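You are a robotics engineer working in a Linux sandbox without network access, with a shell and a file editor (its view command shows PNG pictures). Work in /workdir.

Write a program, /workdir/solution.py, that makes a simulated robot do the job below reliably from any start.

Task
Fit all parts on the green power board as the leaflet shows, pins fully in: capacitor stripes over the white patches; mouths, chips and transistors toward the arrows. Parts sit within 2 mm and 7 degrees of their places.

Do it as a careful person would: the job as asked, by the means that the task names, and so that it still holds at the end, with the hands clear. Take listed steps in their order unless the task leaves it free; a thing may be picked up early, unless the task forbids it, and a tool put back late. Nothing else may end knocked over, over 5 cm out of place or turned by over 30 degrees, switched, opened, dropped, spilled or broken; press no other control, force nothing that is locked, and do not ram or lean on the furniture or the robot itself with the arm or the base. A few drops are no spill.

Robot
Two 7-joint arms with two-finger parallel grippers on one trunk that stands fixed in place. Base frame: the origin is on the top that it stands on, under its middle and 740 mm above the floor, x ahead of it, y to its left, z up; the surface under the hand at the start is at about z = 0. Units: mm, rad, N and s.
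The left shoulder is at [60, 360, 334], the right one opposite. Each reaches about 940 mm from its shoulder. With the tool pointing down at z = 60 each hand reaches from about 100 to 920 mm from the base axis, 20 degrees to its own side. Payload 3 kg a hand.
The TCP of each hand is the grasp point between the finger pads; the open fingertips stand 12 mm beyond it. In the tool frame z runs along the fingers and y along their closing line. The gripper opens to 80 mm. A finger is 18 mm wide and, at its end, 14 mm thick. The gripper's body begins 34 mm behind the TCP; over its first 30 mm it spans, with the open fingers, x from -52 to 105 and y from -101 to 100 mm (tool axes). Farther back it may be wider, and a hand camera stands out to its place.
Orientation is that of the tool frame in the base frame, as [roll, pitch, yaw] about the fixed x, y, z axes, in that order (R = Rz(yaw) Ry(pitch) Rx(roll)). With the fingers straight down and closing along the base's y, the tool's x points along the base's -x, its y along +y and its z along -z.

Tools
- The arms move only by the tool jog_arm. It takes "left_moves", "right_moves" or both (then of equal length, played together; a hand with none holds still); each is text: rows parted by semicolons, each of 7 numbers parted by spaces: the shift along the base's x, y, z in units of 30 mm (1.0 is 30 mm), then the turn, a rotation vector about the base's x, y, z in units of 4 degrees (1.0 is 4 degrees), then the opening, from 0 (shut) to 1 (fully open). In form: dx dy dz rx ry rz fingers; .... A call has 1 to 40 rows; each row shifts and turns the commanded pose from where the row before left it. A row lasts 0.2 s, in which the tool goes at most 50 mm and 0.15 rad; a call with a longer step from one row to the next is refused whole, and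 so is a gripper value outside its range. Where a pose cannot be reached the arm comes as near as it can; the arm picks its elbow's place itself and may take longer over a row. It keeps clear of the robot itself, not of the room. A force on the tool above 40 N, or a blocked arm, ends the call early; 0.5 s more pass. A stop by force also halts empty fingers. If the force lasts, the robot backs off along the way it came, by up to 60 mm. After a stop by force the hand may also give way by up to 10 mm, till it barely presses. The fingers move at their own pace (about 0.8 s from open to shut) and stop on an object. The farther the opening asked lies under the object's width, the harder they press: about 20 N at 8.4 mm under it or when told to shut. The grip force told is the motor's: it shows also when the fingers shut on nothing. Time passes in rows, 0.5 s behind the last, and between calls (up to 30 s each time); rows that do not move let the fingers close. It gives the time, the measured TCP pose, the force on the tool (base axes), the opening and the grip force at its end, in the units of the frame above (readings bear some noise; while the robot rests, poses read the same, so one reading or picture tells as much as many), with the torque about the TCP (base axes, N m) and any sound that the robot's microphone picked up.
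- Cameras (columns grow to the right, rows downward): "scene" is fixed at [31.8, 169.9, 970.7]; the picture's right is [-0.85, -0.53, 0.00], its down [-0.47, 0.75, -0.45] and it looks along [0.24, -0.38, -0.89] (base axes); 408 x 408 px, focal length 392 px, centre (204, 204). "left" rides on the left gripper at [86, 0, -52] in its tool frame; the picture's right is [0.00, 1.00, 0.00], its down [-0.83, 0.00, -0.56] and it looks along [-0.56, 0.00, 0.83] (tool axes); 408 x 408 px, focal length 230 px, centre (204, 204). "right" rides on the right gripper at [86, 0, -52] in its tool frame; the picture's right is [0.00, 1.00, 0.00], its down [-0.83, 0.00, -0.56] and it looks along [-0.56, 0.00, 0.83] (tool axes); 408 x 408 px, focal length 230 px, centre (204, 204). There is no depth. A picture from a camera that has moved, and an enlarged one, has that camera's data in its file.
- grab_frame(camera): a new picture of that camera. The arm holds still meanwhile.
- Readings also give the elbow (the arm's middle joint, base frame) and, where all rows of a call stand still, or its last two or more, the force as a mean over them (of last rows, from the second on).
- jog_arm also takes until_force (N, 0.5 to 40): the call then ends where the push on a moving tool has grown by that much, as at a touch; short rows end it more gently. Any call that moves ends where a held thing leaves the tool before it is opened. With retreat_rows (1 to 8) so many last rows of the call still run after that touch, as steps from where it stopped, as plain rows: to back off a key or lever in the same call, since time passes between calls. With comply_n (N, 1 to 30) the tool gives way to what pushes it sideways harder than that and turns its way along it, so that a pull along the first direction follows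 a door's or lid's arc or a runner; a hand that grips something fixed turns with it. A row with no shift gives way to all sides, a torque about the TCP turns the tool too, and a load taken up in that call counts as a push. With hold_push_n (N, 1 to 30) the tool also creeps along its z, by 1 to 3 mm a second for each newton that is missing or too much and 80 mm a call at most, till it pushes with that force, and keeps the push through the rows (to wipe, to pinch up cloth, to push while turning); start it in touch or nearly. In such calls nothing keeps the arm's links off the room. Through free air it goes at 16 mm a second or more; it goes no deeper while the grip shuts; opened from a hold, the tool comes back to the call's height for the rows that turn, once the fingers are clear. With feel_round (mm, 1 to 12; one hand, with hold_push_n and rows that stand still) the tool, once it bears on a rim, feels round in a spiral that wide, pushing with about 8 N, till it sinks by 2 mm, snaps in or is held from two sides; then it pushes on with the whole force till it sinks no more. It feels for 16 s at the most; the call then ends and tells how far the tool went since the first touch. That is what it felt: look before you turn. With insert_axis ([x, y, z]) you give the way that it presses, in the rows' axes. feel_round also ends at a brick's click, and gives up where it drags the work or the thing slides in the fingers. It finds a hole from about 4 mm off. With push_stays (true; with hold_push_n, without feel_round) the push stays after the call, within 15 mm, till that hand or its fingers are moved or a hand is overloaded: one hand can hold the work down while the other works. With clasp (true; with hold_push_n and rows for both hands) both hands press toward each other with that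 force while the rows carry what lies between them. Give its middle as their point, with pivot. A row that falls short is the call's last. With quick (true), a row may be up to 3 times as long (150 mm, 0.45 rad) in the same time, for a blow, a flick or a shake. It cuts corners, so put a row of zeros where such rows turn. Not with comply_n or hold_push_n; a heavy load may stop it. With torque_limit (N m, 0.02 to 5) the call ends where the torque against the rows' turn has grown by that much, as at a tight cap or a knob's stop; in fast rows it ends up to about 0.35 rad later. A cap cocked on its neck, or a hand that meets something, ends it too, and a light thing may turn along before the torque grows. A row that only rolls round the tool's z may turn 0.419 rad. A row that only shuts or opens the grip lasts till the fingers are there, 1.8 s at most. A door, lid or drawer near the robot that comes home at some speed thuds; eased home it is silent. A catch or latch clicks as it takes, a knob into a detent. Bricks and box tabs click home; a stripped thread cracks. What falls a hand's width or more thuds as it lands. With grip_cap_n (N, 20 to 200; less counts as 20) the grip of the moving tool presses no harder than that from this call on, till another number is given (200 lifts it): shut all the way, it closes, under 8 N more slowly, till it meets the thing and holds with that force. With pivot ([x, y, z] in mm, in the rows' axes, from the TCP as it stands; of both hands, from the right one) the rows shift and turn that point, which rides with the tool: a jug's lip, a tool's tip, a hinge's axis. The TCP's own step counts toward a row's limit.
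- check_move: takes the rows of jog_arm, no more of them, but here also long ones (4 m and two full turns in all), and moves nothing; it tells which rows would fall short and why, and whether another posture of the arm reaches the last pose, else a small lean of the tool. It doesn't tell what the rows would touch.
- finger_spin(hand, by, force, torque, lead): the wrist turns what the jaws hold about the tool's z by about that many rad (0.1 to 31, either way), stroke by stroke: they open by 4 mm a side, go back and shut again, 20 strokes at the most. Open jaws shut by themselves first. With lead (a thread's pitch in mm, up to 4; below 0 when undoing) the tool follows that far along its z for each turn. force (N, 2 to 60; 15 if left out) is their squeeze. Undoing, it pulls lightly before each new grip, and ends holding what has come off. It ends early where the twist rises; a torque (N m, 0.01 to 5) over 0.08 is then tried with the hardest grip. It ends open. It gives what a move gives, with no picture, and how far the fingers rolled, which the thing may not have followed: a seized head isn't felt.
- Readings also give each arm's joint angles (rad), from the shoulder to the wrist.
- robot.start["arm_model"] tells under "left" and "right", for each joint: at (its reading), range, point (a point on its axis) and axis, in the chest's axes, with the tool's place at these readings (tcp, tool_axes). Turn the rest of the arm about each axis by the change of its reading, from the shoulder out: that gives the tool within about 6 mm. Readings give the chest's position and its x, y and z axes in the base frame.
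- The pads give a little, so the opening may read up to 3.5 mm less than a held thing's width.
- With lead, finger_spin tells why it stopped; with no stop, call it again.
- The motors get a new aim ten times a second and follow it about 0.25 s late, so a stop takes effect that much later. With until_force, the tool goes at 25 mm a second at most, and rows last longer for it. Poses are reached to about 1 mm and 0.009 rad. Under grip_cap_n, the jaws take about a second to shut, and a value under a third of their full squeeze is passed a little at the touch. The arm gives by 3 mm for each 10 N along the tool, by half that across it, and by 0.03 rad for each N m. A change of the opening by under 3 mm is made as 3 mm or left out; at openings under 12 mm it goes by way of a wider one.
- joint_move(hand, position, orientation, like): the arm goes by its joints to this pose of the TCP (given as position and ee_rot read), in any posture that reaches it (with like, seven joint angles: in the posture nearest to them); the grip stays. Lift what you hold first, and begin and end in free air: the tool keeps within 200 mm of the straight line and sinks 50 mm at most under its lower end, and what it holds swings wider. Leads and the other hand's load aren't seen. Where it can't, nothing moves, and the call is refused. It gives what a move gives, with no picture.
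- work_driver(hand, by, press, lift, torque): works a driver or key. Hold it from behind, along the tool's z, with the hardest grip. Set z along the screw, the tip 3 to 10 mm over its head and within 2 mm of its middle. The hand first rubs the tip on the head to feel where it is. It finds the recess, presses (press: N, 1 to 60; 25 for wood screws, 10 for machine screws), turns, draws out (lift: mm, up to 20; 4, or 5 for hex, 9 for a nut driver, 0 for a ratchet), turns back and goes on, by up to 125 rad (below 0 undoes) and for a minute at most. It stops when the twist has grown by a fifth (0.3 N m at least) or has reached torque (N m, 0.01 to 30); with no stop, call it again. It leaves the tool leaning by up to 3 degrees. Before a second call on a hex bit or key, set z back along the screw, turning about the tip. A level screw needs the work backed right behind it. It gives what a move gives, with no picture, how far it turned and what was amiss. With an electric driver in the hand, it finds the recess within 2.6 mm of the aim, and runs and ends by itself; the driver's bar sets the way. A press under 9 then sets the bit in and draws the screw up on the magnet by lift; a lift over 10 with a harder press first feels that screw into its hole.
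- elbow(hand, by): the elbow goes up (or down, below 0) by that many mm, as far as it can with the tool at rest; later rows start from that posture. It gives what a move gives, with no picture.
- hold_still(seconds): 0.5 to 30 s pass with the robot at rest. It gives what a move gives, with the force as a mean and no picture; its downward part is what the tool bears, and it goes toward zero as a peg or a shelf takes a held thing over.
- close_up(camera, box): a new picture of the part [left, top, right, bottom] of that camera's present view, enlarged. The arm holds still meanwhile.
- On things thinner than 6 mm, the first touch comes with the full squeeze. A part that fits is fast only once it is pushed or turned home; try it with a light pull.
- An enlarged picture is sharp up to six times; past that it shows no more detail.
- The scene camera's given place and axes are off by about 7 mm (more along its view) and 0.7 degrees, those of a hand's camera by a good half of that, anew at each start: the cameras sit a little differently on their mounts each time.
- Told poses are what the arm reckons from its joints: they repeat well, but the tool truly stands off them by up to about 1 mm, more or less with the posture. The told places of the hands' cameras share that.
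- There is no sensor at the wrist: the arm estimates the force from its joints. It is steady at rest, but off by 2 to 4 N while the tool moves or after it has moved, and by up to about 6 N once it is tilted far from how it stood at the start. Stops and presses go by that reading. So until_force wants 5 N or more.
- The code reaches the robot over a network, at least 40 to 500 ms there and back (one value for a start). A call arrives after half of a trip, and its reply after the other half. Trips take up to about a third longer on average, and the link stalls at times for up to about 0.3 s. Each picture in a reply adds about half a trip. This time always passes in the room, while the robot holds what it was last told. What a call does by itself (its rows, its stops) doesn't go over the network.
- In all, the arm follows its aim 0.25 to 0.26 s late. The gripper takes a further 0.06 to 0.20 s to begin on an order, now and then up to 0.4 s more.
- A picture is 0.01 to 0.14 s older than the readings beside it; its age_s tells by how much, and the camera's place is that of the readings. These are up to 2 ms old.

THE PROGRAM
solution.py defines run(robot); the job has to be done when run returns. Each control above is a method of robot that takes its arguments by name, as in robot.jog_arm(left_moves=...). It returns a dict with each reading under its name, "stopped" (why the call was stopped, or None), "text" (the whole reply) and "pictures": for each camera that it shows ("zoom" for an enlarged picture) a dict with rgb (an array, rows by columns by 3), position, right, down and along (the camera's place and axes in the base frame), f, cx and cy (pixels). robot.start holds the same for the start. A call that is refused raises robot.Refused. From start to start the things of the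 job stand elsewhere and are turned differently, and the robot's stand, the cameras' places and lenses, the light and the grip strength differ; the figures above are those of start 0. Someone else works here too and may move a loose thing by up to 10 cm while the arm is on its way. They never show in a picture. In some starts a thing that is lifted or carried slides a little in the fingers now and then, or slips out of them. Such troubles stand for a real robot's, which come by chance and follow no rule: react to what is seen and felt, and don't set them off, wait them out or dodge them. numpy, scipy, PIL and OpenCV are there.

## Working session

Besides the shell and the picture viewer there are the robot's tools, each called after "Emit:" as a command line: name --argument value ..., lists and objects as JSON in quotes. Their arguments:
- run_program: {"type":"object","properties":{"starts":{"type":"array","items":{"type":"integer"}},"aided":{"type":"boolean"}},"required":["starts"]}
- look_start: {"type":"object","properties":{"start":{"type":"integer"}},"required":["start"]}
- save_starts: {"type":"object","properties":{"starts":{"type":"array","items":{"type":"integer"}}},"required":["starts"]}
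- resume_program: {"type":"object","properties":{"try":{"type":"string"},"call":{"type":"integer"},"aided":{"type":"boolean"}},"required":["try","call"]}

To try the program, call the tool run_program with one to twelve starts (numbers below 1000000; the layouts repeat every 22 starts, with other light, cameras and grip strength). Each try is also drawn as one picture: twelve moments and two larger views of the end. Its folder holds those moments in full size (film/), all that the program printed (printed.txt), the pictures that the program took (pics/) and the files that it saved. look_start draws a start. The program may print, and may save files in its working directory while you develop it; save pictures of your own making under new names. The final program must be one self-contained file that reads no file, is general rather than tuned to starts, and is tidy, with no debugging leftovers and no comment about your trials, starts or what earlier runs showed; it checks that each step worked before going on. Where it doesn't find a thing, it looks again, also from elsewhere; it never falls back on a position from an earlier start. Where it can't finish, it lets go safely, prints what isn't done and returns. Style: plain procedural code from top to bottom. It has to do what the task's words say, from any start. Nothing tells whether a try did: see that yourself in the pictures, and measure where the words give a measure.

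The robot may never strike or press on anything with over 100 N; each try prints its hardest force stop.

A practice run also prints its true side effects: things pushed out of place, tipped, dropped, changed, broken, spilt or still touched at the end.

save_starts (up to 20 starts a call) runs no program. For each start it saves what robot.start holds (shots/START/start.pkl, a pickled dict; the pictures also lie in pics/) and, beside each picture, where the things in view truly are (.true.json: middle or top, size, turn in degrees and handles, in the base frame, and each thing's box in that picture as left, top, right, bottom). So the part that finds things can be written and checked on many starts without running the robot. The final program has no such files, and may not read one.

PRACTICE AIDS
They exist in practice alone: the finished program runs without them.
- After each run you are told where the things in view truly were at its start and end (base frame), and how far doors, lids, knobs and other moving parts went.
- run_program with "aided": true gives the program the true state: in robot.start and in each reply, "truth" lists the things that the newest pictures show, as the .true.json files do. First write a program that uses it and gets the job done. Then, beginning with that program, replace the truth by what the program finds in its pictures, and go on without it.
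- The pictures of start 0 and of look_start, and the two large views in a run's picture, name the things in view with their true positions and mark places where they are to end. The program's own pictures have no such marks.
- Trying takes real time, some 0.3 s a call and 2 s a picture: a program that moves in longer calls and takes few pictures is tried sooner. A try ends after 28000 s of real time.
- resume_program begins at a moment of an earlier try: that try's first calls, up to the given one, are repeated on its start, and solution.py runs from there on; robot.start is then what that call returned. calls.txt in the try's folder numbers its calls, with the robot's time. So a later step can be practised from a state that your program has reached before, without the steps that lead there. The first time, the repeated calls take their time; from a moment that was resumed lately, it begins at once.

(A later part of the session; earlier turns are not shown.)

Emit:
run_program --starts '[0,2,4,8,9,10,12,14,17,19,1,18]' --aided true

```text
start 0: the program ran to its end; ended at 559 s after 199 calls; force stops 0; side effects: none; picture: runs/032_start0/film.png
truly, at the start (base frame, mm): fuse holder middle [494.0, -488.0, 6.0], turned 4.0 degrees; yellow film capacitor middle [496.0, -360.0, 6.0], turned 97.0 degrees; yellow film capacitor middle [88.0, -196.0, 6.0], turned 30.0 degrees; blue relay middle [503.0, 39.0, 7.0], turned -52.0 degrees; green terminal middle [164.0, 80.0, 7.0], turned 70.0 degrees; orange terminal middle [222.0, -332.0, 7.0], turned 40.0 degrees; drum inductor middle [540.0, -577.0, 9.0], turned 44.0 degrees; drum inductor middle [184.0, -426.0, 9.0], turned -37.0 degrees; small capacitor middle [214.0, -791.0, 8.0],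 turned -111.0 degrees; small capacitor middle [183.0, -217.0, 8.0], turned 68.0 degrees; small capacitor middle [417.0, -277.0, 8.0], turned -106.0 degrees; small capacitor middle [414.0, 62.0, 8.0], turned -179.0 degrees; ring choke middle [222.0, -182.0, 17.0], turned -169.0 degrees; large transformer middle [189.0, -752.0, 18.0], turned -99.0 degrees; large capacitor middle [520.0, -97.0, 12.0], turned 110.0 degrees; large capacitor middle [188.0, -670.0, 13.0], turned 22.0 degrees
truly, at the end (base frame, mm): fuse holder middle [494.0, -488.0, 6.0], turned 4.0 degrees; yellow film capacitor middle [496.0, -360.0, 6.0], turned 97.0 degrees; yellow film capacitor middle [88.0, -196.0, 6.0], turned 30.0 degrees; blue relay middle [503.0, 39.0, 7.0], turned -52.0 degrees; drum inductor middle [540.0, -577.0, 9.0], turned 44.0 degrees; drum inductor middle [186.0, -427.0, 9.0], turned -37.0 degrees; small capacitor middle [214.0, -791.0, 8.0], turned -111.0 degrees; small capacitor middle [183.0, -217.0, 8.0], turned 68.0 degrees; small capacitor middle [417.0, -277.0, 8.0], turned -106.0 degrees; small capacitor middle [414.0, 62.0, 8.0], turned -179.0 degrees; ring choke middle [222.0, -182.0, 17.0], turned -169.0 degrees; large transformer middle [189.0, -752.0, 18.0], turned -99.0 degrees; red control card middle [119.0, -459.0, 4.0], turned 122.0 degrees; large capacitor middle [520.0, -97.0, 12.0], turned 110.0 degrees; large capacitor middle [188.0, -670.0, 13.0], turned 22.0 degrees; heat sink middle [464.0, -213.0, 7.0], turned 134.0 degrees
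cap
fitted [] cpu 239

start 2: the program ran to its end; ended at 327 s after 155 calls; force stops 0; side effects: none; picture: runs/032_start2/film.png
truly, at the start (base frame, mm): fuse holder middle [341.0, -611.0, 6.0], turned -93.0 degrees; yellow film capacitor middle [145.0, -248.0, 6.0], turned -128.0 degrees; yellow film capacitor middle [180.0, -45.0, 6.0], turned -119.0 degrees; blue relay middle [95.0, -92.0, 13.0], turned -32.0 degrees; green terminal middle [488.0, -144.0, 7.0], turned -173.0 degrees; orange terminal middle [177.0, -165.0, 7.0], turned 3.0 degrees; drum inductor middle [460.0, -145.0, 9.0], turned -75.0 degrees; drum inductor middle [324.0, -309.0, 9.0], turned -174.0 degrees; small capacitor middle [236.0, -544.0, 8.0], turned 114.0 degrees; small capacitor middle [85.0, 54.0, 8.0], turned -172.0 degrees; small capacitor middle [465.0, 8.0, 8.0], turned -159.0 degrees; small capacitor middle [184.0, 275.0, 8.0], turned -12.0 degrees; ring choke middle [457.0, -64.0, 17.0], turned 161.0 degrees; large transformer middle [506.0, -210.0, 18.0], turned -90.0 degrees; red control card middle [443.0, -211.0, 4.0], turned -158.0 degrees; large capacitor middle [511.0, 232.0, 12.0], turned 111.0 degrees
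truly, at the end (base frame, mm): fuse holder middle [341.0, -611.0, 6.0], turned -93.0 degrees; yellow film capacitor middle [371.0, -126.0, 30.0], turned -90.0 degrees; yellow film capacitor middle [180.0, -45.0, 6.0], turned -119.0 degrees; blue relay middle [95.0, -92.0, 13.0], turned -32.0 degrees; green terminal middle [488.0, -144.0, 7.0], turned -173.0 degrees; orange terminal middle [177.0, -165.0, 7.0], turned 3.0 degrees; drum inductor middle [460.0, -145.0, 9.0], turned -75.0 degrees; drum inductor middle [324.0, -309.0, 9.0], turned -174.0 degrees; small capacitor middle [236.0, -544.0, 8.0], turned 114.0 degrees; small capacitor middle [85.0, 54.0, 8.0], turned -172.0 degrees; small capacitor middle [465.0, 8.0, 8.0], turned -159.0 degrees; small capacitor middle [184.0, 275.0, 8.0], turned -12.0 degrees; ring choke middle [457.0, -64.0, 17.0], turned 161.0 degrees; large transformer middle [506.0, -210.0, 18.0], turned -90.0 degrees; red control card middle [443.0, -211.0, 4.0], turned -158.0 degrees; large capacitor middle [511.0, 232.0, 12.0], turned 111.0 degrees
fitted [1] cpu 106

start 4: the program ran to its end; ended at 551 s after 195 calls; force stops 0; side effects: pb small0 is still touched; picture: runs/032_start4/film.png
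truly, at the start (base frame, mm): fuse holder middle [265.0, -494.0, 15.0], turned 112.0 degrees; yellow film capacitor middle [168.0, -129.0, 6.0], turned -38.0 degrees; yellow film capacitor middle [496.0, 246.0, 6.0], turned 34.0 degrees; blue relay middle [446.0, 174.0, 17.0], turned -113.0 degrees; green terminal middle [330.0, 271.0, 7.0], turned -14.0 degrees; orange terminal middle [312.0, -306.0, 7.0], turned 179.0 degrees; drum inductor middle [445.0, -184.0, 9.0], turned -166.0 degrees; drum inductor middle [605.0, -396.0, 9.0], turned -1.0 degrees; small capacitor middle [480.0, -559.0, 8.0], turned 14.0 degrees; small capacitor middle [136.0, 227.0, 8.0], turned -82.0 degrees; small capacitor middle [145.0, 82.0, 8.0], turned 7.0 degrees; ring choke middle [139.0, 149.0, 17.0], turned 88.0 degrees; large transformer middle [489.0, -283.0, 18.0], turned 152.0 degrees; red control card middle [320.0, -531.0, 10.0], turned -76.0 degrees; large capacitor middle [267.0, 11.0, 20.0], turned 73.0 degrees; large capacitor middle [503.0, -220.0, 13.0], turned -77.0 degrees
truly, at the end (base frame, mm): yellow film capacitor middle [168.0, -129.0, 6.0], turned -38.0 degrees; yellow film capacitor middle [496.0, 246.0, 6.0], turned 34.0 degrees; blue relay middle [446.0, 174.0, 17.0], turned -113.0 degrees; green terminal middle [330.0, 271.0, 7.0], turned -14.0 degrees; drum inductor middle [445.0, -184.0, 9.0], turned -166.0 degrees; drum inductor middle [605.0, -396.0, 9.0], turned -1.0 degrees; small capacitor middle [358.0, 102.0, 153.0], turned 33.0 degrees; small capacitor middle [136.0, 227.0, 8.0], turned -82.0 degrees; small capacitor middle [145.0, 82.0, 8.0], turned 7.0 degrees; ring choke middle [139.0, 149.0, 17.0], turned 88.0 degrees; large transformer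 middle [489.0, -283.0, 18.0], turned 152.0 degrees; large capacitor middle [267.0, 11.0, 20.0], turned 73.0 degrees; large capacitor middle [503.0, -220.0, 13.0], turned -77.0 degrees; heat sink middle [513.0, -74.0, 7.0], turned 175.0 degrees; pink parts carrier middle [355.0, 143.0, 4.0], turned -90.0 degrees; charger board middle [419.0, 313.0, 9.0], turned -89.0 degrees
cap
fitted [] cpu 185

start 8: the program ran to its end; ended at 488 s after 181 calls; force stops 0; side effects: none; picture: runs/032_start8/film.png
truly, at the start (base frame, mm): fuse holder middle [442.0, -253.0, 6.0], turned 52.0 degrees; yellow film capacitor middle [210.0, -116.0, 6.0], turned -7.0 degrees; yellow film capacitor middle [447.0, -155.0, 6.0], turned 168.0 degrees; blue relay middle [354.0, 165.0, 13.0], turned -166.0 degrees; green terminal middle [176.0, 189.0, 7.0], turned 135.0 degrees; orange terminal middle [170.0, -265.0, 7.0], turned -74.0 degrees; drum inductor middle [592.0, -514.0, 9.0], turned -76.0 degrees; drum inductor middle [490.0, -229.0, 9.0], turned -133.0 degrees; small capacitor middle [486.0, -310.0, 8.0], turned -107.0 degrees; small capacitor middle [502.0, 91.0, 8.0], turned 170.0 degrees; small capacitor middle [83.0, -78.0, 8.0], turned -99.0 degrees; small capacitor middle [570.0, 16.0, 8.0], turned -148.0 degrees; ring choke middle [160.0, 19.0, 17.0], turned 121.0 degrees; large transformer middle [519.0, -372.0, 18.0], turned 75.0 degrees; red control card middle [262.0, -677.0, 4.0], turned -66.0 degrees; large capacitor middle [226.0, -278.0, 20.0], turned -10.0 degrees
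truly, at the end (base frame, mm): fuse holder middle [442.0, -253.0, 6.0], turned 52.0 degrees; yellow film capacitor middle [210.0, -116.0, 6.0], turned -7.0 degrees; yellow film capacitor middle [447.0, -155.0, 6.0], turned 168.0 degrees; blue relay middle [354.0, 165.0, 13.0], turned -166.0 degrees; green terminal middle [176.0, 189.0, 7.0], turned 135.0 degrees; orange terminal middle [437.0, -102.0, 7.0], turned -74.0 degrees; drum inductor middle [272.0, -318.0, 31.0], turned -90.0 degrees; drum inductor middle [490.0, -229.0, 9.0], turned -133.0 degrees; small capacitor middle [486.0, -310.0, 8.0], turned -107.0 degrees; small capacitor middle [502.0, 91.0, 8.0], turned 170.0 degrees; small capacitor middle [83.0, -78.0, 8.0], turned -99.0 degrees; small capacitor middle [570.0, 16.0, 8.0], turned -148.0 degrees; ring choke middle [160.0, 19.0, 17.0], turned 121.0 degrees; large transformer middle [519.0, -372.0, 18.0], turned 75.0 degrees; red control card middle [262.0, -677.0, 4.0], turned -66.0 degrees; large capacitor middle [226.0, -278.0, 20.0], turned -10.0 degrees
fitted [6] cpu 161

start 9: the program ran to its end; ended at 480 s after 182 calls; force stops 0; side effects: none; picture: runs/032_start9/film.png
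truly, at the start (base frame, mm): fuse holder middle [314.0, -105.0, 6.0], turned -134.0 degrees; yellow film capacitor middle [440.0, 198.0, 6.0], turned 143.0 degrees; yellow film capacitor middle [506.0, 125.0, 6.0], turned 118.0 degrees; blue relay middle [142.0, 462.0, 13.0], turned -61.0 degrees; orange terminal middle [621.0, -174.0, 7.0], turned -115.0 degrees; drum inductor middle [462.0, -16.0, 9.0], turned -43.0 degrees; drum inductor middle [483.0, 154.0, 9.0], turned -92.0 degrees; small capacitor middle [339.0, -390.0, 8.0], turned 14.0 degrees; small capacitor middle [187.0, 219.0, 8.0], turned -81.0 degrees; small capacitor middle [210.0, 338.0, 8.0], turned -89.0 degrees; small capacitor middle [509.0, 496.0, 8.0], turned 141.0 degrees; ring choke middle [450.0, 84.0, 17.0], turned 5.0 degrees; red control card middle [549.0, -216.0, 4.0], turned -78.0 degrees; large capacitor middle [549.0, 321.0, 13.0], turned 125.0 degrees; large capacitor middle [535.0, 23.0, 13.0], turned -60.0 degrees; heat sink middle [210.0, 111.0, 7.0], turned 178.0 degrees
truly, at the end (base frame, mm): fuse holder middle [314.0, -105.0, 6.0], turned -134.0 degrees; yellow film capacitor middle [440.0, 198.0, 6.0], turned 143.0 degrees; yellow film capacitor middle [506.0, 125.0, 6.0], turned 118.0 degrees; blue relay middle [142.0, 462.0, 13.0], turned -61.0 degrees; orange terminal middle [621.0, -174.0, 7.0], turned -115.0 degrees; drum inductor middle [462.0, -16.0, 9.0], turned -43.0 degrees; drum inductor middle [483.0, 154.0, 9.0], turned -92.0 degrees; small capacitor middle [339.0, -390.0, 8.0], turned 14.0 degrees; small capacitor middle [187.0, 219.0, 8.0], turned -81.0 degrees; small capacitor middle [210.0, 338.0, 8.0], turned -89.0 degrees; small capacitor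 middle [272.0, 118.0, 32.0], turned -92.0 degrees; ring choke middle [450.0, 84.0, 17.0], turned 5.0 degrees; large transformer middle [101.0, -77.0, 18.0], turned -120.0 degrees; red control card middle [549.0, -216.0, 4.0], turned -78.0 degrees; large capacitor middle [549.0, 321.0, 13.0], turned 125.0 degrees; large capacitor middle [535.0, 23.0, 13.0], turned -60.0 degrees
fitted [8] cpu 205

start 10: the program ran to its end; ended at 445 s after 181 calls; force stops 0; side effects: none; picture: runs/032_start10/film.png
truly, at the start (base frame, mm): fuse holder middle [412.0, -339.0, 9.0], turned 44.0 degrees; yellow film capacitor middle [156.0, -225.0, 6.0], turned -3.0 degrees; yellow film capacitor middle [436.0, -190.0, 6.0], turned -162.0 degrees; blue relay middle [381.0, -60.0, 16.0], turned -152.0 degrees; green terminal middle [122.0, -105.0, 7.0], turned 134.0 degrees; orange terminal middle [396.0, -502.0, 16.0], turned -85.0 degrees; drum inductor middle [295.0, -394.0, 12.0], turned -168.0 degrees; drum inductor middle [518.0, -502.0, 9.0], turned -42.0 degrees; small capacitor middle [453.0, -270.0, 8.0], turned 12.0 degrees; small capacitor middle [521.0, 47.0, 8.0], turned -162.0 degrees; small capacitor middle [509.0, -270.0, 8.0], turned -47.0 degrees; small capacitor middle [501.0, 14.0, 8.0], turned -87.0 degrees; ring choke middle [527.0, -135.0, 17.0], turned 163.0 degrees; large transformer middle [182.0, -409.0, 18.0], turned 90.0 degrees; large capacitor middle [176.0, -188.0, 13.0], turned 41.0 degrees; large capacitor middle [187.0, -235.0, 13.0], turned -37.0 degrees
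truly, at the end (base frame, mm): fuse holder middle [412.0, -339.0, 9.0], turned 44.0 degrees; yellow film capacitor middle [370.0, -225.0, 30.0], turned 91.0 degrees; yellow film capacitor middle [436.0, -190.0, 6.0], turned -162.0 degrees; blue relay middle [381.0, -60.0, 16.0], turned -152.0 degrees; green terminal middle [122.0, -105.0, 7.0], turned 134.0 degrees; orange terminal middle [396.0, -502.0, 16.0], turned -85.0 degrees; drum inductor middle [295.0, -394.0, 12.0], turned -168.0 degrees; drum inductor middle [518.0, -502.0, 9.0], turned -42.0 degrees; small capacitor middle [453.0, -270.0, 8.0], turned 12.0 degrees; small capacitor middle [521.0, 47.0, 8.0], turned -162.0 degrees; small capacitor middle [509.0, -270.0, 8.0], turned -47.0 degrees; small capacitor middle [501.0, 14.0, 8.0], turned -87.0 degrees; ring choke middle [527.0, -135.0, 17.0], turned 163.0 degrees; large transformer middle [207.0, -345.0, 18.0], turned 90.0 degrees; red control card middle [80.0, -498.0, 4.0], turned 78.0 degrees; large capacitor middle [193.0, -174.0, 13.0], turned 40.0 degrees
fitted [1] cpu 174

start 12: the program ran to its end; ended at 528 s after 202 calls; force stops 0; side effects: none; picture: runs/032_start12/film.png
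truly, at the start (base frame, mm): fuse holder middle [399.0, -208.0, 6.0], turned -172.0 degrees; yellow film capacitor middle [398.0, 128.0, 6.0], turned 3.0 degrees; yellow film capacitor middle [450.0, 17.0, 6.0], turned 100.0 degrees; blue relay middle [189.0, 125.0, 13.0], turned 30.0 degrees; green terminal middle [203.0, 265.0, 7.0], turned -149.0 degrees; orange terminal middle [223.0, -87.0, 7.0], turned -114.0 degrees; drum inductor middle [513.0, -292.0, 9.0], turned -164.0 degrees; drum inductor middle [79.0, -232.0, 9.0], turned 53.0 degrees; small capacitor middle [457.0, -131.0, 8.0], turned -14.0 degrees; small capacitor middle [314.0, 122.0, 8.0], turned -177.0 degrees; small capacitor middle [498.0, 332.0, 8.0], turned -154.0 degrees; small capacitor middle [426.0, 91.0, 8.0], turned 27.0 degrees; ring choke middle [504.0, 52.0, 17.0], turned 34.0 degrees; large transformer middle [187.0, -205.0, 18.0], turned -96.0 degrees; red control card middle [215.0, 31.0, 4.0], turned -157.0 degrees; large capacitor middle [570.0, 262.0, 13.0], turned 55.0 degrees
truly, at the end (base frame, mm): fuse holder middle [399.0, -208.0, 6.0], turned -172.0 degrees; yellow film capacitor middle [398.0, 128.0, 6.0], turned 3.0 degrees; yellow film capacitor middle [450.0, 17.0, 6.0], turned 100.0 degrees; blue relay middle [189.0, 125.0, 13.0], turned 30.0 degrees; green terminal middle [203.0, 265.0, 7.0], turned -149.0 degrees; orange terminal middle [223.0, -87.0, 7.0], turned -114.0 degrees; drum inductor middle [513.0, -292.0, 9.0], turned -164.0 degrees; drum inductor middle [272.0, -118.0, 31.0], turned 86.0 degrees; small capacitor middle [457.0, -131.0, 8.0], turned -14.0 degrees; small capacitor middle [314.0, 122.0, 8.0], turned -177.0 degrees; small capacitor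 middle [498.0, 332.0, 8.0], turned -154.0 degrees; small capacitor middle [426.0, 91.0, 8.0], turned 27.0 degrees; ring choke middle [504.0, 52.0, 17.0], turned 34.0 degrees; large transformer middle [187.0, -205.0, 18.0], turned -96.0 degrees; red control card middle [215.0, 31.0, 4.0], turned -157.0 degrees; large capacitor middle [570.0, 262.0, 13.0], turned 55.0 degrees
cap
fitted [6] cpu 191

start 14: the program ran to its end; ended at 533 s after 178 calls; force stops 1, the hardest at 40 N; side effects: none; picture: runs/032_start14/film.png
truly, at the start (base frame, mm): fuse holder middle [242.0, -715.0, 6.0], turned -131.0 degrees; yellow film capacitor middle [120.0, -154.0, 6.0], turned 25.0 degrees; yellow film capacitor middle [515.0, -243.0, 6.0], turned 46.0 degrees; blue relay middle [165.0, -101.0, 13.0], turned -91.0 degrees; green terminal middle [457.0, -105.0, 7.0], turned 177.0 degrees; orange terminal middle [346.0, -407.0, 7.0], turned 89.0 degrees; drum inductor middle [318.0, -426.0, 17.0], turned 180.0 degrees; drum inductor middle [430.0, -386.0, 9.0], turned -40.0 degrees; small capacitor middle [430.0, -258.0, 8.0], turned -150.0 degrees; small capacitor middle [470.0, -59.0, 8.0], turned 178.0 degrees; small capacitor middle [151.0, -182.0, 8.0], turned 5.0 degrees; small capacitor middle [436.0, -164.0, 8.0], turned -128.0 degrees; ring choke middle [473.0, -180.0, 17.0], turned -144.0 degrees; large transformer middle [451.0, -636.0, 21.0], turned 30.0 degrees; large capacitor middle [73.0, -112.0, 13.0], turned -60.0 degrees; large capacitor middle [516.0, -584.0, 12.0], turned 83.0 degrees
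truly, at the end (base frame, mm): fuse holder middle [242.0, -715.0, 6.0], turned -131.0 degrees; yellow film capacitor middle [120.0, -154.0, 6.0], turned 25.0 degrees; yellow film capacitor middle [515.0, -243.0, 6.0], turned 46.0 degrees; blue relay middle [165.0, -101.0, 13.0], turned -91.0 degrees; green terminal middle [457.0, -105.0, 7.0], turned 177.0 degrees; orange terminal middle [346.0, -407.0, 7.0], turned 89.0 degrees; drum inductor middle [318.0, -426.0, 17.0], turned 180.0 degrees; drum inductor middle [430.0, -386.0, 9.0], turned -40.0 degrees; small capacitor middle [430.0, -258.0, 8.0], turned -150.0 degrees; small capacitor middle [470.0, -59.0, 8.0], turned 178.0 degrees; small capacitor middle [151.0, -182.0, 8.0], turned 5.0 degrees; small capacitor middle [436.0, -164.0, 8.0], turned -128.0 degrees; ring choke middle [473.0, -180.0, 17.0], turned -144.0 degrees; large transformer middle [451.0, -636.0, 21.0], turned 30.0 degrees; red control card middle [114.0, -483.0, 4.0], turned -174.0 degrees; large capacitor middle [73.0, -112.0, 13.0], turned -60.0 degrees
cap
fitted [] cpu 256

start 17: the program ran to its end; ended at 480 s after 202 calls; force stops 0; side effects: none; picture: runs/032_start17/film.png
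truly, at the start (base frame, mm): fuse holder middle [456.0, -86.0, 6.0], turned 6.0 degrees; yellow film capacitor middle [469.0, 199.0, 6.0], turned 117.0 degrees; yellow film capacitor middle [556.0, 344.0, 6.0], turned 57.0 degrees; blue relay middle [611.0, 325.0, 13.0], turned 79.0 degrees; green terminal middle [466.0, 127.0, 7.0], turned 71.0 degrees; orange terminal middle [505.0, -12.0, 7.0], turned -129.0 degrees; drum inductor middle [444.0, 13.0, 9.0], turned -140.0 degrees; small capacitor middle [529.0, 212.0, 8.0], turned -158.0 degrees; small capacitor middle [468.0, -58.0, 8.0], turned -29.0 degrees; small capacitor middle [262.0, 207.0, 15.0], turned -59.0 degrees; large transformer middle [106.0, -48.0, 18.0], turned -127.0 degrees; red control card middle [554.0, -189.0, 4.0], turned -77.0 degrees; large capacitor middle [376.0, 217.0, 13.0], turned 75.0 degrees; large capacitor middle [501.0, -80.0, 13.0], turned 115.0 degrees; heat sink middle [531.0, 260.0, 7.0], turned -46.0 degrees; heat sink middle [472.0, 47.0, 7.0], turned -85.0 degrees
truly, at the end (base frame, mm): fuse holder middle [370.0, 122.0, 28.0], turned -90.0 degrees; yellow film capacitor middle [469.0, 199.0, 6.0], turned 117.0 degrees; yellow film capacitor middle [198.0, 18.0, 13.0], turned -26.0 degrees; blue relay middle [611.0, 325.0, 13.0], turned 79.0 degrees; green terminal middle [466.0, 127.0, 7.0], turned 71.0 degrees; orange terminal middle [505.0, -12.0, 7.0], turned -129.0 degrees; drum inductor middle [444.0, 13.0, 9.0], turned -140.0 degrees; drum inductor middle [378.0, -380.0, 9.0], turned -69.0 degrees; small capacitor middle [194.0, -47.0, 8.0], turned 74.0 degrees; small capacitor middle [529.0, 212.0, 8.0], turned -158.0 degrees; small capacitor middle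 [468.0, -58.0, 8.0], turned -12.0 degrees; small capacitor middle [262.0, 207.0, 15.0], turned -59.0 degrees; large transformer middle [106.0, -48.0, 18.0], turned -127.0 degrees; red control card middle [554.0, -189.0, 4.0], turned -77.0 degrees; large capacitor middle [519.0, 99.0, 16.0], turned -84.0 degrees; large capacitor middle [501.0, -80.0, 13.0], turned 115.0 degrees
fitted [3] cpu 134

start 19: the program ran to its end; ended at 470 s after 137 calls; force stops 1, the hardest at 40 N; side effects: none; picture: runs/032_start19/film.png
truly, at the start (base frame, mm): fuse holder middle [482.0, -225.0, 6.0], turned 26.0 degrees; yellow film capacitor middle [381.0, -51.0, 6.0], turned 111.0 degrees; yellow film capacitor middle [460.0, -159.0, 6.0], turned -108.0 degrees; blue relay middle [549.0, 0.0, 13.0], turned 106.0 degrees; green terminal middle [77.0, 171.0, 7.0], turned 67.0 degrees; drum inductor middle [466.0, -251.0, 9.0], turned 11.0 degrees; small capacitor middle [480.0, -334.0, 8.0], turned 27.0 degrees; small capacitor middle [381.0, -216.0, 8.0], turned -82.0 degrees; small capacitor middle [487.0, 13.0, 8.0], turned -59.0 degrees; small capacitor middle [231.0, 232.0, 8.0], turned 132.0 degrees; ring choke middle [117.0, -107.0, 17.0], turned -172.0 degrees; large transformer middle [41.0, -194.0, 18.0], turned 129.0 degrees; red control card middle [140.0, -216.0, 4.0], turned 19.0 degrees; large capacitor middle [162.0, -69.0, 13.0], turned 53.0 degrees; large capacitor middle [396.0, -598.0, 13.0], turned 126.0 degrees; heat sink middle [110.0, 86.0, 7.0], turned 123.0 degrees
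truly, at the end (base frame, mm): fuse holder middle [482.0, -225.0, 6.0], turned 26.0 degrees; yellow film capacitor middle [381.0, -51.0, 6.0], turned 111.0 degrees; yellow film capacitor middle [460.0, -159.0, 6.0], turned -108.0 degrees; blue relay middle [549.0, 0.0, 13.0], turned 106.0 degrees; green terminal middle [77.0, 171.0, 7.0], turned 67.0 degrees; orange terminal middle [70.0, -474.0, 8.0], turned 100.0 degrees; drum inductor middle [466.0, -251.0, 9.0], turned 11.0 degrees; small capacitor middle [480.0, -334.0, 8.0], turned 27.0 degrees; small capacitor middle [381.0, -216.0, 8.0], turned -82.0 degrees; small capacitor middle [487.0, 13.0, 8.0], turned -59.0 degrees; small capacitor middle [231.0, 232.0, 8.0], turned 132.0 degrees; ring choke middle [117.0, -107.0, 17.0], turned -172.0 degrees; large transformer middle [41.0, -194.0, 18.0], turned 129.0 degrees; red control card middle [140.0, -216.0, 4.0], turned 19.0 degrees; large capacitor middle [162.0, -69.0, 13.0], turned 53.0 degrees; large capacitor middle [396.0, -598.0, 13.0], turned 126.0 degrees
cap
fitted [] cpu 279

start 1: the program ran to its end; ended at 370 s after 137 calls; force stops 0; side effects: none; picture: runs/032_start1/film.png
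truly, at the start (base frame, mm): fuse holder middle [462.0, -142.0, 6.0], turned -82.0 degrees; yellow film capacitor middle [176.0, -71.0, 6.0], turned 144.0 degrees; yellow film capacitor middle [149.0, 61.0, 6.0], turned 151.0 degrees; blue relay middle [158.0, 225.0, 13.0], turned -58.0 degrees; green terminal middle [392.0, 117.0, 7.0], turned -167.0 degrees; orange terminal middle [435.0, -67.0, 7.0], turned 48.0 degrees; drum inductor middle [382.0, -443.0, 9.0], turned 110.0 degrees; small capacitor middle [532.0, -347.0, 8.0], turned 125.0 degrees; small capacitor middle [561.0, 256.0, 8.0], turned 87.0 degrees; small capacitor middle [492.0, 80.0, 8.0], turned 5.0 degrees; small capacitor middle [640.0, 230.0, 8.0], turned 134.0 degrees; ring choke middle [546.0, 203.0, 17.0], turned 143.0 degrees; red control card middle [474.0, -5.0, 4.0], turned 137.0 degrees; large capacitor middle [187.0, 154.0, 12.0], turned 88.0 degrees; large capacitor middle [511.0, -143.0, 13.0], turned -31.0 degrees; heat sink middle [341.0, 370.0, 7.0], turned 163.0 degrees
truly, at the end (base frame, mm): fuse holder middle [462.0, -142.0, 6.0], turned -82.0 degrees; yellow film capacitor middle [176.0, -71.0, 6.0], turned 144.0 degrees; yellow film capacitor middle [149.0, 61.0, 6.0], turned 151.0 degrees; blue relay middle [158.0, 225.0, 13.0], turned -58.0 degrees; green terminal middle [392.0, 117.0, 7.0], turned -167.0 degrees; orange terminal middle [435.0, -67.0, 7.0], turned 48.0 degrees; drum inductor middle [307.0, -516.0, 9.0], turned -115.0 degrees; drum inductor middle [382.0, -443.0, 9.0], turned 110.0 degrees; small capacitor middle [532.0, -347.0, 8.0], turned 125.0 degrees; small capacitor middle [272.0, 18.0, 32.0], turned -91.0 degrees; small capacitor middle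 [492.0, 80.0, 8.0], turned 5.0 degrees; small capacitor middle [640.0, 230.0, 8.0], turned 134.0 degrees; ring choke middle [546.0, 203.0, 17.0], turned 143.0 degrees; large transformer middle [268.0, -442.0, 19.0], turned -134.0 degrees; red control card middle [474.0, -5.0, 4.0], turned 137.0 degrees; large capacitor middle [187.0, 154.0, 12.0], turned 88.0 degrees
fitted [8] cpu 135

start 18: the program ran to its end; ended at 384 s after 182 calls; force stops 0; side effects: none; picture: runs/032_start18/film.png
truly, at the start (base frame, mm): fuse holder middle [104.0, -248.0, 6.0], turned 150.0 degrees; yellow film capacitor middle [575.0, 251.0, 6.0], turned 119.0 degrees; yellow film capacitor middle [485.0, 149.0, 6.0], turned 38.0 degrees; blue relay middle [431.0, 23.0, 13.0], turned -162.0 degrees; green terminal middle [493.0, 39.0, 7.0], turned -111.0 degrees; orange terminal middle [280.0, -207.0, 7.0], turned -9.0 degrees; drum inductor middle [514.0, -258.0, 9.0], turned 63.0 degrees; drum inductor middle [219.0, -469.0, 9.0], turned 107.0 degrees; small capacitor middle [487.0, -172.0, 8.0], turned 124.0 degrees; small capacitor middle [485.0, 116.0, 8.0], turned 147.0 degrees; small capacitor middle [197.0, 42.0, 8.0], turned -96.0 degrees; small capacitor middle [503.0, 190.0, 8.0], turned -161.0 degrees; ring choke middle [225.0, 144.0, 20.0], turned 29.0 degrees; large transformer middle [446.0, -159.0, 18.0], turned -79.0 degrees; red control card middle [238.0, -196.0, 20.0], turned 68.0 degrees; large capacitor middle [360.0, 125.0, 12.0], turned -179.0 degrees
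truly, at the end (base frame, mm): fuse holder middle [104.0, -248.0, 6.0], turned 150.0 degrees; yellow film capacitor middle [575.0, 251.0, 6.0], turned 119.0 degrees; yellow film capacitor middle [485.0, 149.0, 6.0], turned 38.0 degrees; blue relay middle [425.0, 119.0, 7.0], turned -146.0 degrees; green terminal middle [493.0, 39.0, 7.0], turned -111.0 degrees; orange terminal middle [272.0, -152.0, 30.0], turned 0.0 degrees; drum inductor middle [514.0, -258.0, 9.0], turned 63.0 degrees; drum inductor middle [219.0, -469.0, 9.0], turned 107.0 degrees; small capacitor middle [487.0, -172.0, 8.0], turned 124.0 degrees; small capacitor middle [485.0, 116.0, 8.0], turned 147.0 degrees; small capacitor middle [197.0, 42.0, 8.0], turned -96.0 degrees; small capacitor middle [503.0, 190.0, 8.0], turned -161.0 degrees; ring choke middle [225.0, 144.0, 20.0], turned 29.0 degrees; large transformer middle [446.0, -159.0, 18.0], turned -79.0 degrees; red control card middle [218.0, -185.0, 4.0], turned 67.0 degrees; large capacitor middle [360.0, 125.0, 12.0], turned -179.0 degrees
fitted [4] cpu 128
```

```bash
cd /workdir; ls; wc -l src/*.py; grep -h -E "RESULT|END|EXC" runs/032_start*/log.txt | head -60
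```

```text
build.sh
dev
pics
runs
shots
solution.py
src
src_bak_2015
src_bak_2245
src_old1
src_old2
src_old3
src_old4
start0
v
    82 src/p0_head.py
    65 src/p1_data.py
   164 src/p1b_models.py
   114 src/p2_arm.py
   303 src/p3_world.py
   223 src/p4_cam.py
   267 src/p5_fit.py
   209 src/p6_survey.py
   359 src/p7_plan.py
   593 src/p8_act.py
  2379 total
 192  559  END [] {'calibrate': 2, 'examine': 11, 'look_again': 13, 'drag': 7, 'move_away': 11, 'take_hold': 1, 'put_down': 1, 'make_room': 4}
 136  365  RESULT 8 True 278s examine4 drag2 put_down1
 137  370  END [8] {'calibrate': 2, 'clear_narrows': 1, 'seating_grips': 1, 'examine': 4, 'choose_grip': 8, 'look_again': 4, 'drag': 2, 'take_hold': 3, 'put_down': 1, 'measure_held': 2, 'hand_over': 1, 'own_fit': 3, 'inspect': 1, 'sight_place': 1, 'has_slipped': 2, 'peck': 1, 'set_in': 1, 'sits': 1}
 169  393  RESULT 1 True 268s examine6 drag3 put_down1
 180  435  RESULT 12 4
 181  445  END [1] {'calibrate': 2, 'examine': 13, 'look_again': 8, 'move_away': 7, 'make_room': 1, 'clear_narrows': 1, 'seating_grips': 1, 'choose_grip': 18, 'drag': 3, 'take_hold': 4, 'put_down': 1, 'measure_held': 2, 'hand_over': 1, 'own_fit': 3, 'inspect': 1, 'sight_place': 1, 'has_slipped': 2, 'peck': 1, 'set_in': 1, 'sits': 1}
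 197  506  RESULT 6 True 417s examine6 drag2 put_down3 travel2
 201  528  END [6] {'calibrate': 2, 'clear_narrows': 1, 'seating_grips': 1, 'examine': 7, 'choose_grip': 17, 'look_again': 10, 'drag': 2, 'take_hold': 5, 'travel': 2, 'put_down': 3, 'measure_held': 2, 'hand_over': 1, 'own_fit': 3, 'inspect': 1, 'sight_place': 1, 'has_slipped': 2, 'peck': 1, 'set_in': 1, 'sits': 1}
 177  528  RESULT 12 False 449s examine15 drag8 make_room5 STOP1 travel1
 178  532  END [] {'calibrate': 2, 'clear_narrows': 1, 'seating_grips': 1, 'examine': 15, 'choose_grip': 25, 'look_again': 10, 'drag': 8, 'travel': 1, 'STOP': 1, 'move_away': 1, 'make_room': 5}
 115  245  RESULT 3 True 162s examine2 put_down1
 155  364  RESULT 15 1
 199  473  RESULT 1 1
 202  480  END [3] {'calibrate': 2, 'clear_narrows': 1, 'seating_grips': 1, 'examine': 6, 'choose_grip': 15, 'look_again': 9, 'take_hold': 5, 'put_down': 3, 'measure_held': 2, 'hand_over': 1, 'own_fit': 3, 'inspect': 1, 'sight_place': 1, 'has_slipped': 2, 'peck': 1, 'set_in': 1, 'sits': 1, 'drag': 2, 'move_away': 4}
 180  380  RESULT 4 True 302s examine10 drag3 make_room1 put_down1
 182  384  END [4] {'calibrate': 2, 'clear_narrows': 1, 'seating_grips': 1, 'examine': 10, 'choose_grip': 15, 'look_again': 8, 'move_away': 2, 'make_room': 1, 'take_hold': 4, 'drag': 3, 'put_down': 1, 'measure_held': 2, 'hand_over': 1, 'own_fit': 3, 'inspect': 1, 'sight_place': 1, 'has_slipped': 2, 'peck': 1, 'set_in': 1, 'sits': 1}
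 137  470  END [] {'calibrate': 2, 'clear_narrows': 1, 'seating_grips': 1, 'examine': 11, 'choose_grip': 19, 'look_again': 9, 'STOP': 1, 'drag': 7, 'move_away': 1, 'make_room': 1}
 153  323  RESULT 1 True 173s examine4 drag1 put_down1 STOP1
 155  327  END [1] {'calibrate': 2, 'examine': 5, 'look_again': 5, 'drag': 2, 'move_away': 1, 'clear_narrows': 1, 'seating_grips': 1, 'choose_grip': 8, 'STOP': 1, 'take_hold': 4, 'put_down': 1, 'measure_held': 2, 'hand_over': 1, 'own_fit': 3, 'inspect': 1, 'sight_place': 1, 'has_slipped': 2, 'peck': 1, 'set_in': 1, 'sits': 1}
 189  551  END [] {'calibrate': 2, 'examine': 6, 'look_again': 7, 'take_hold': 7, 'STOP': 3, 'LOST': 3, 'move_away': 2, 'travel': 2, 'put_down': 2, 'clear_narrows': 1, 'seating_grips': 1, 'choose_grip': 9, 'drag': 1, 'scan': 2, 'scan_board': 2, 'measure_held': 2, 'hand_over': 1, 'SOUND': 1, 'inspect': 1}
 177  481  RESULT 6 True 313s examine4 drag2 put_down1 travel1
 179  488  END [6] {'calibrate': 2, 'examine': 5, 'look_again': 7, 'take_hold': 4, 'put_down': 2, 'move_away': 1, 'clear_narrows': 1, 'seating_grips': 1, 'choose_grip': 10, 'drag': 2, 'measure_held': 2, 'hand_over': 1, 'own_fit': 3, 'inspect': 1, 'travel': 1, 'sight_place': 1, 'has_slipped': 2, 'peck': 1, 'set_in': 1, 'sits': 1}
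 180  474  RESULT 8 True 396s examine5 drag3 put_down1 STOP1
 182  479  END [8] {'calibrate': 2, 'clear_narrows': 1, 'seating_grips': 1, 'examine': 5, 'choose_grip': 13, 'look_again': 8, 'drag': 3, 'take_hold': 3, 'put_down': 1, 'measure_held': 2, 'hand_over': 1, 'STOP': 1, 'own_fit': 3, 'inspect': 1, 'sight_place': 1, 'has_slipped': 2, 'peck': 1, 'set_in': 1, 'sits': 1}
```

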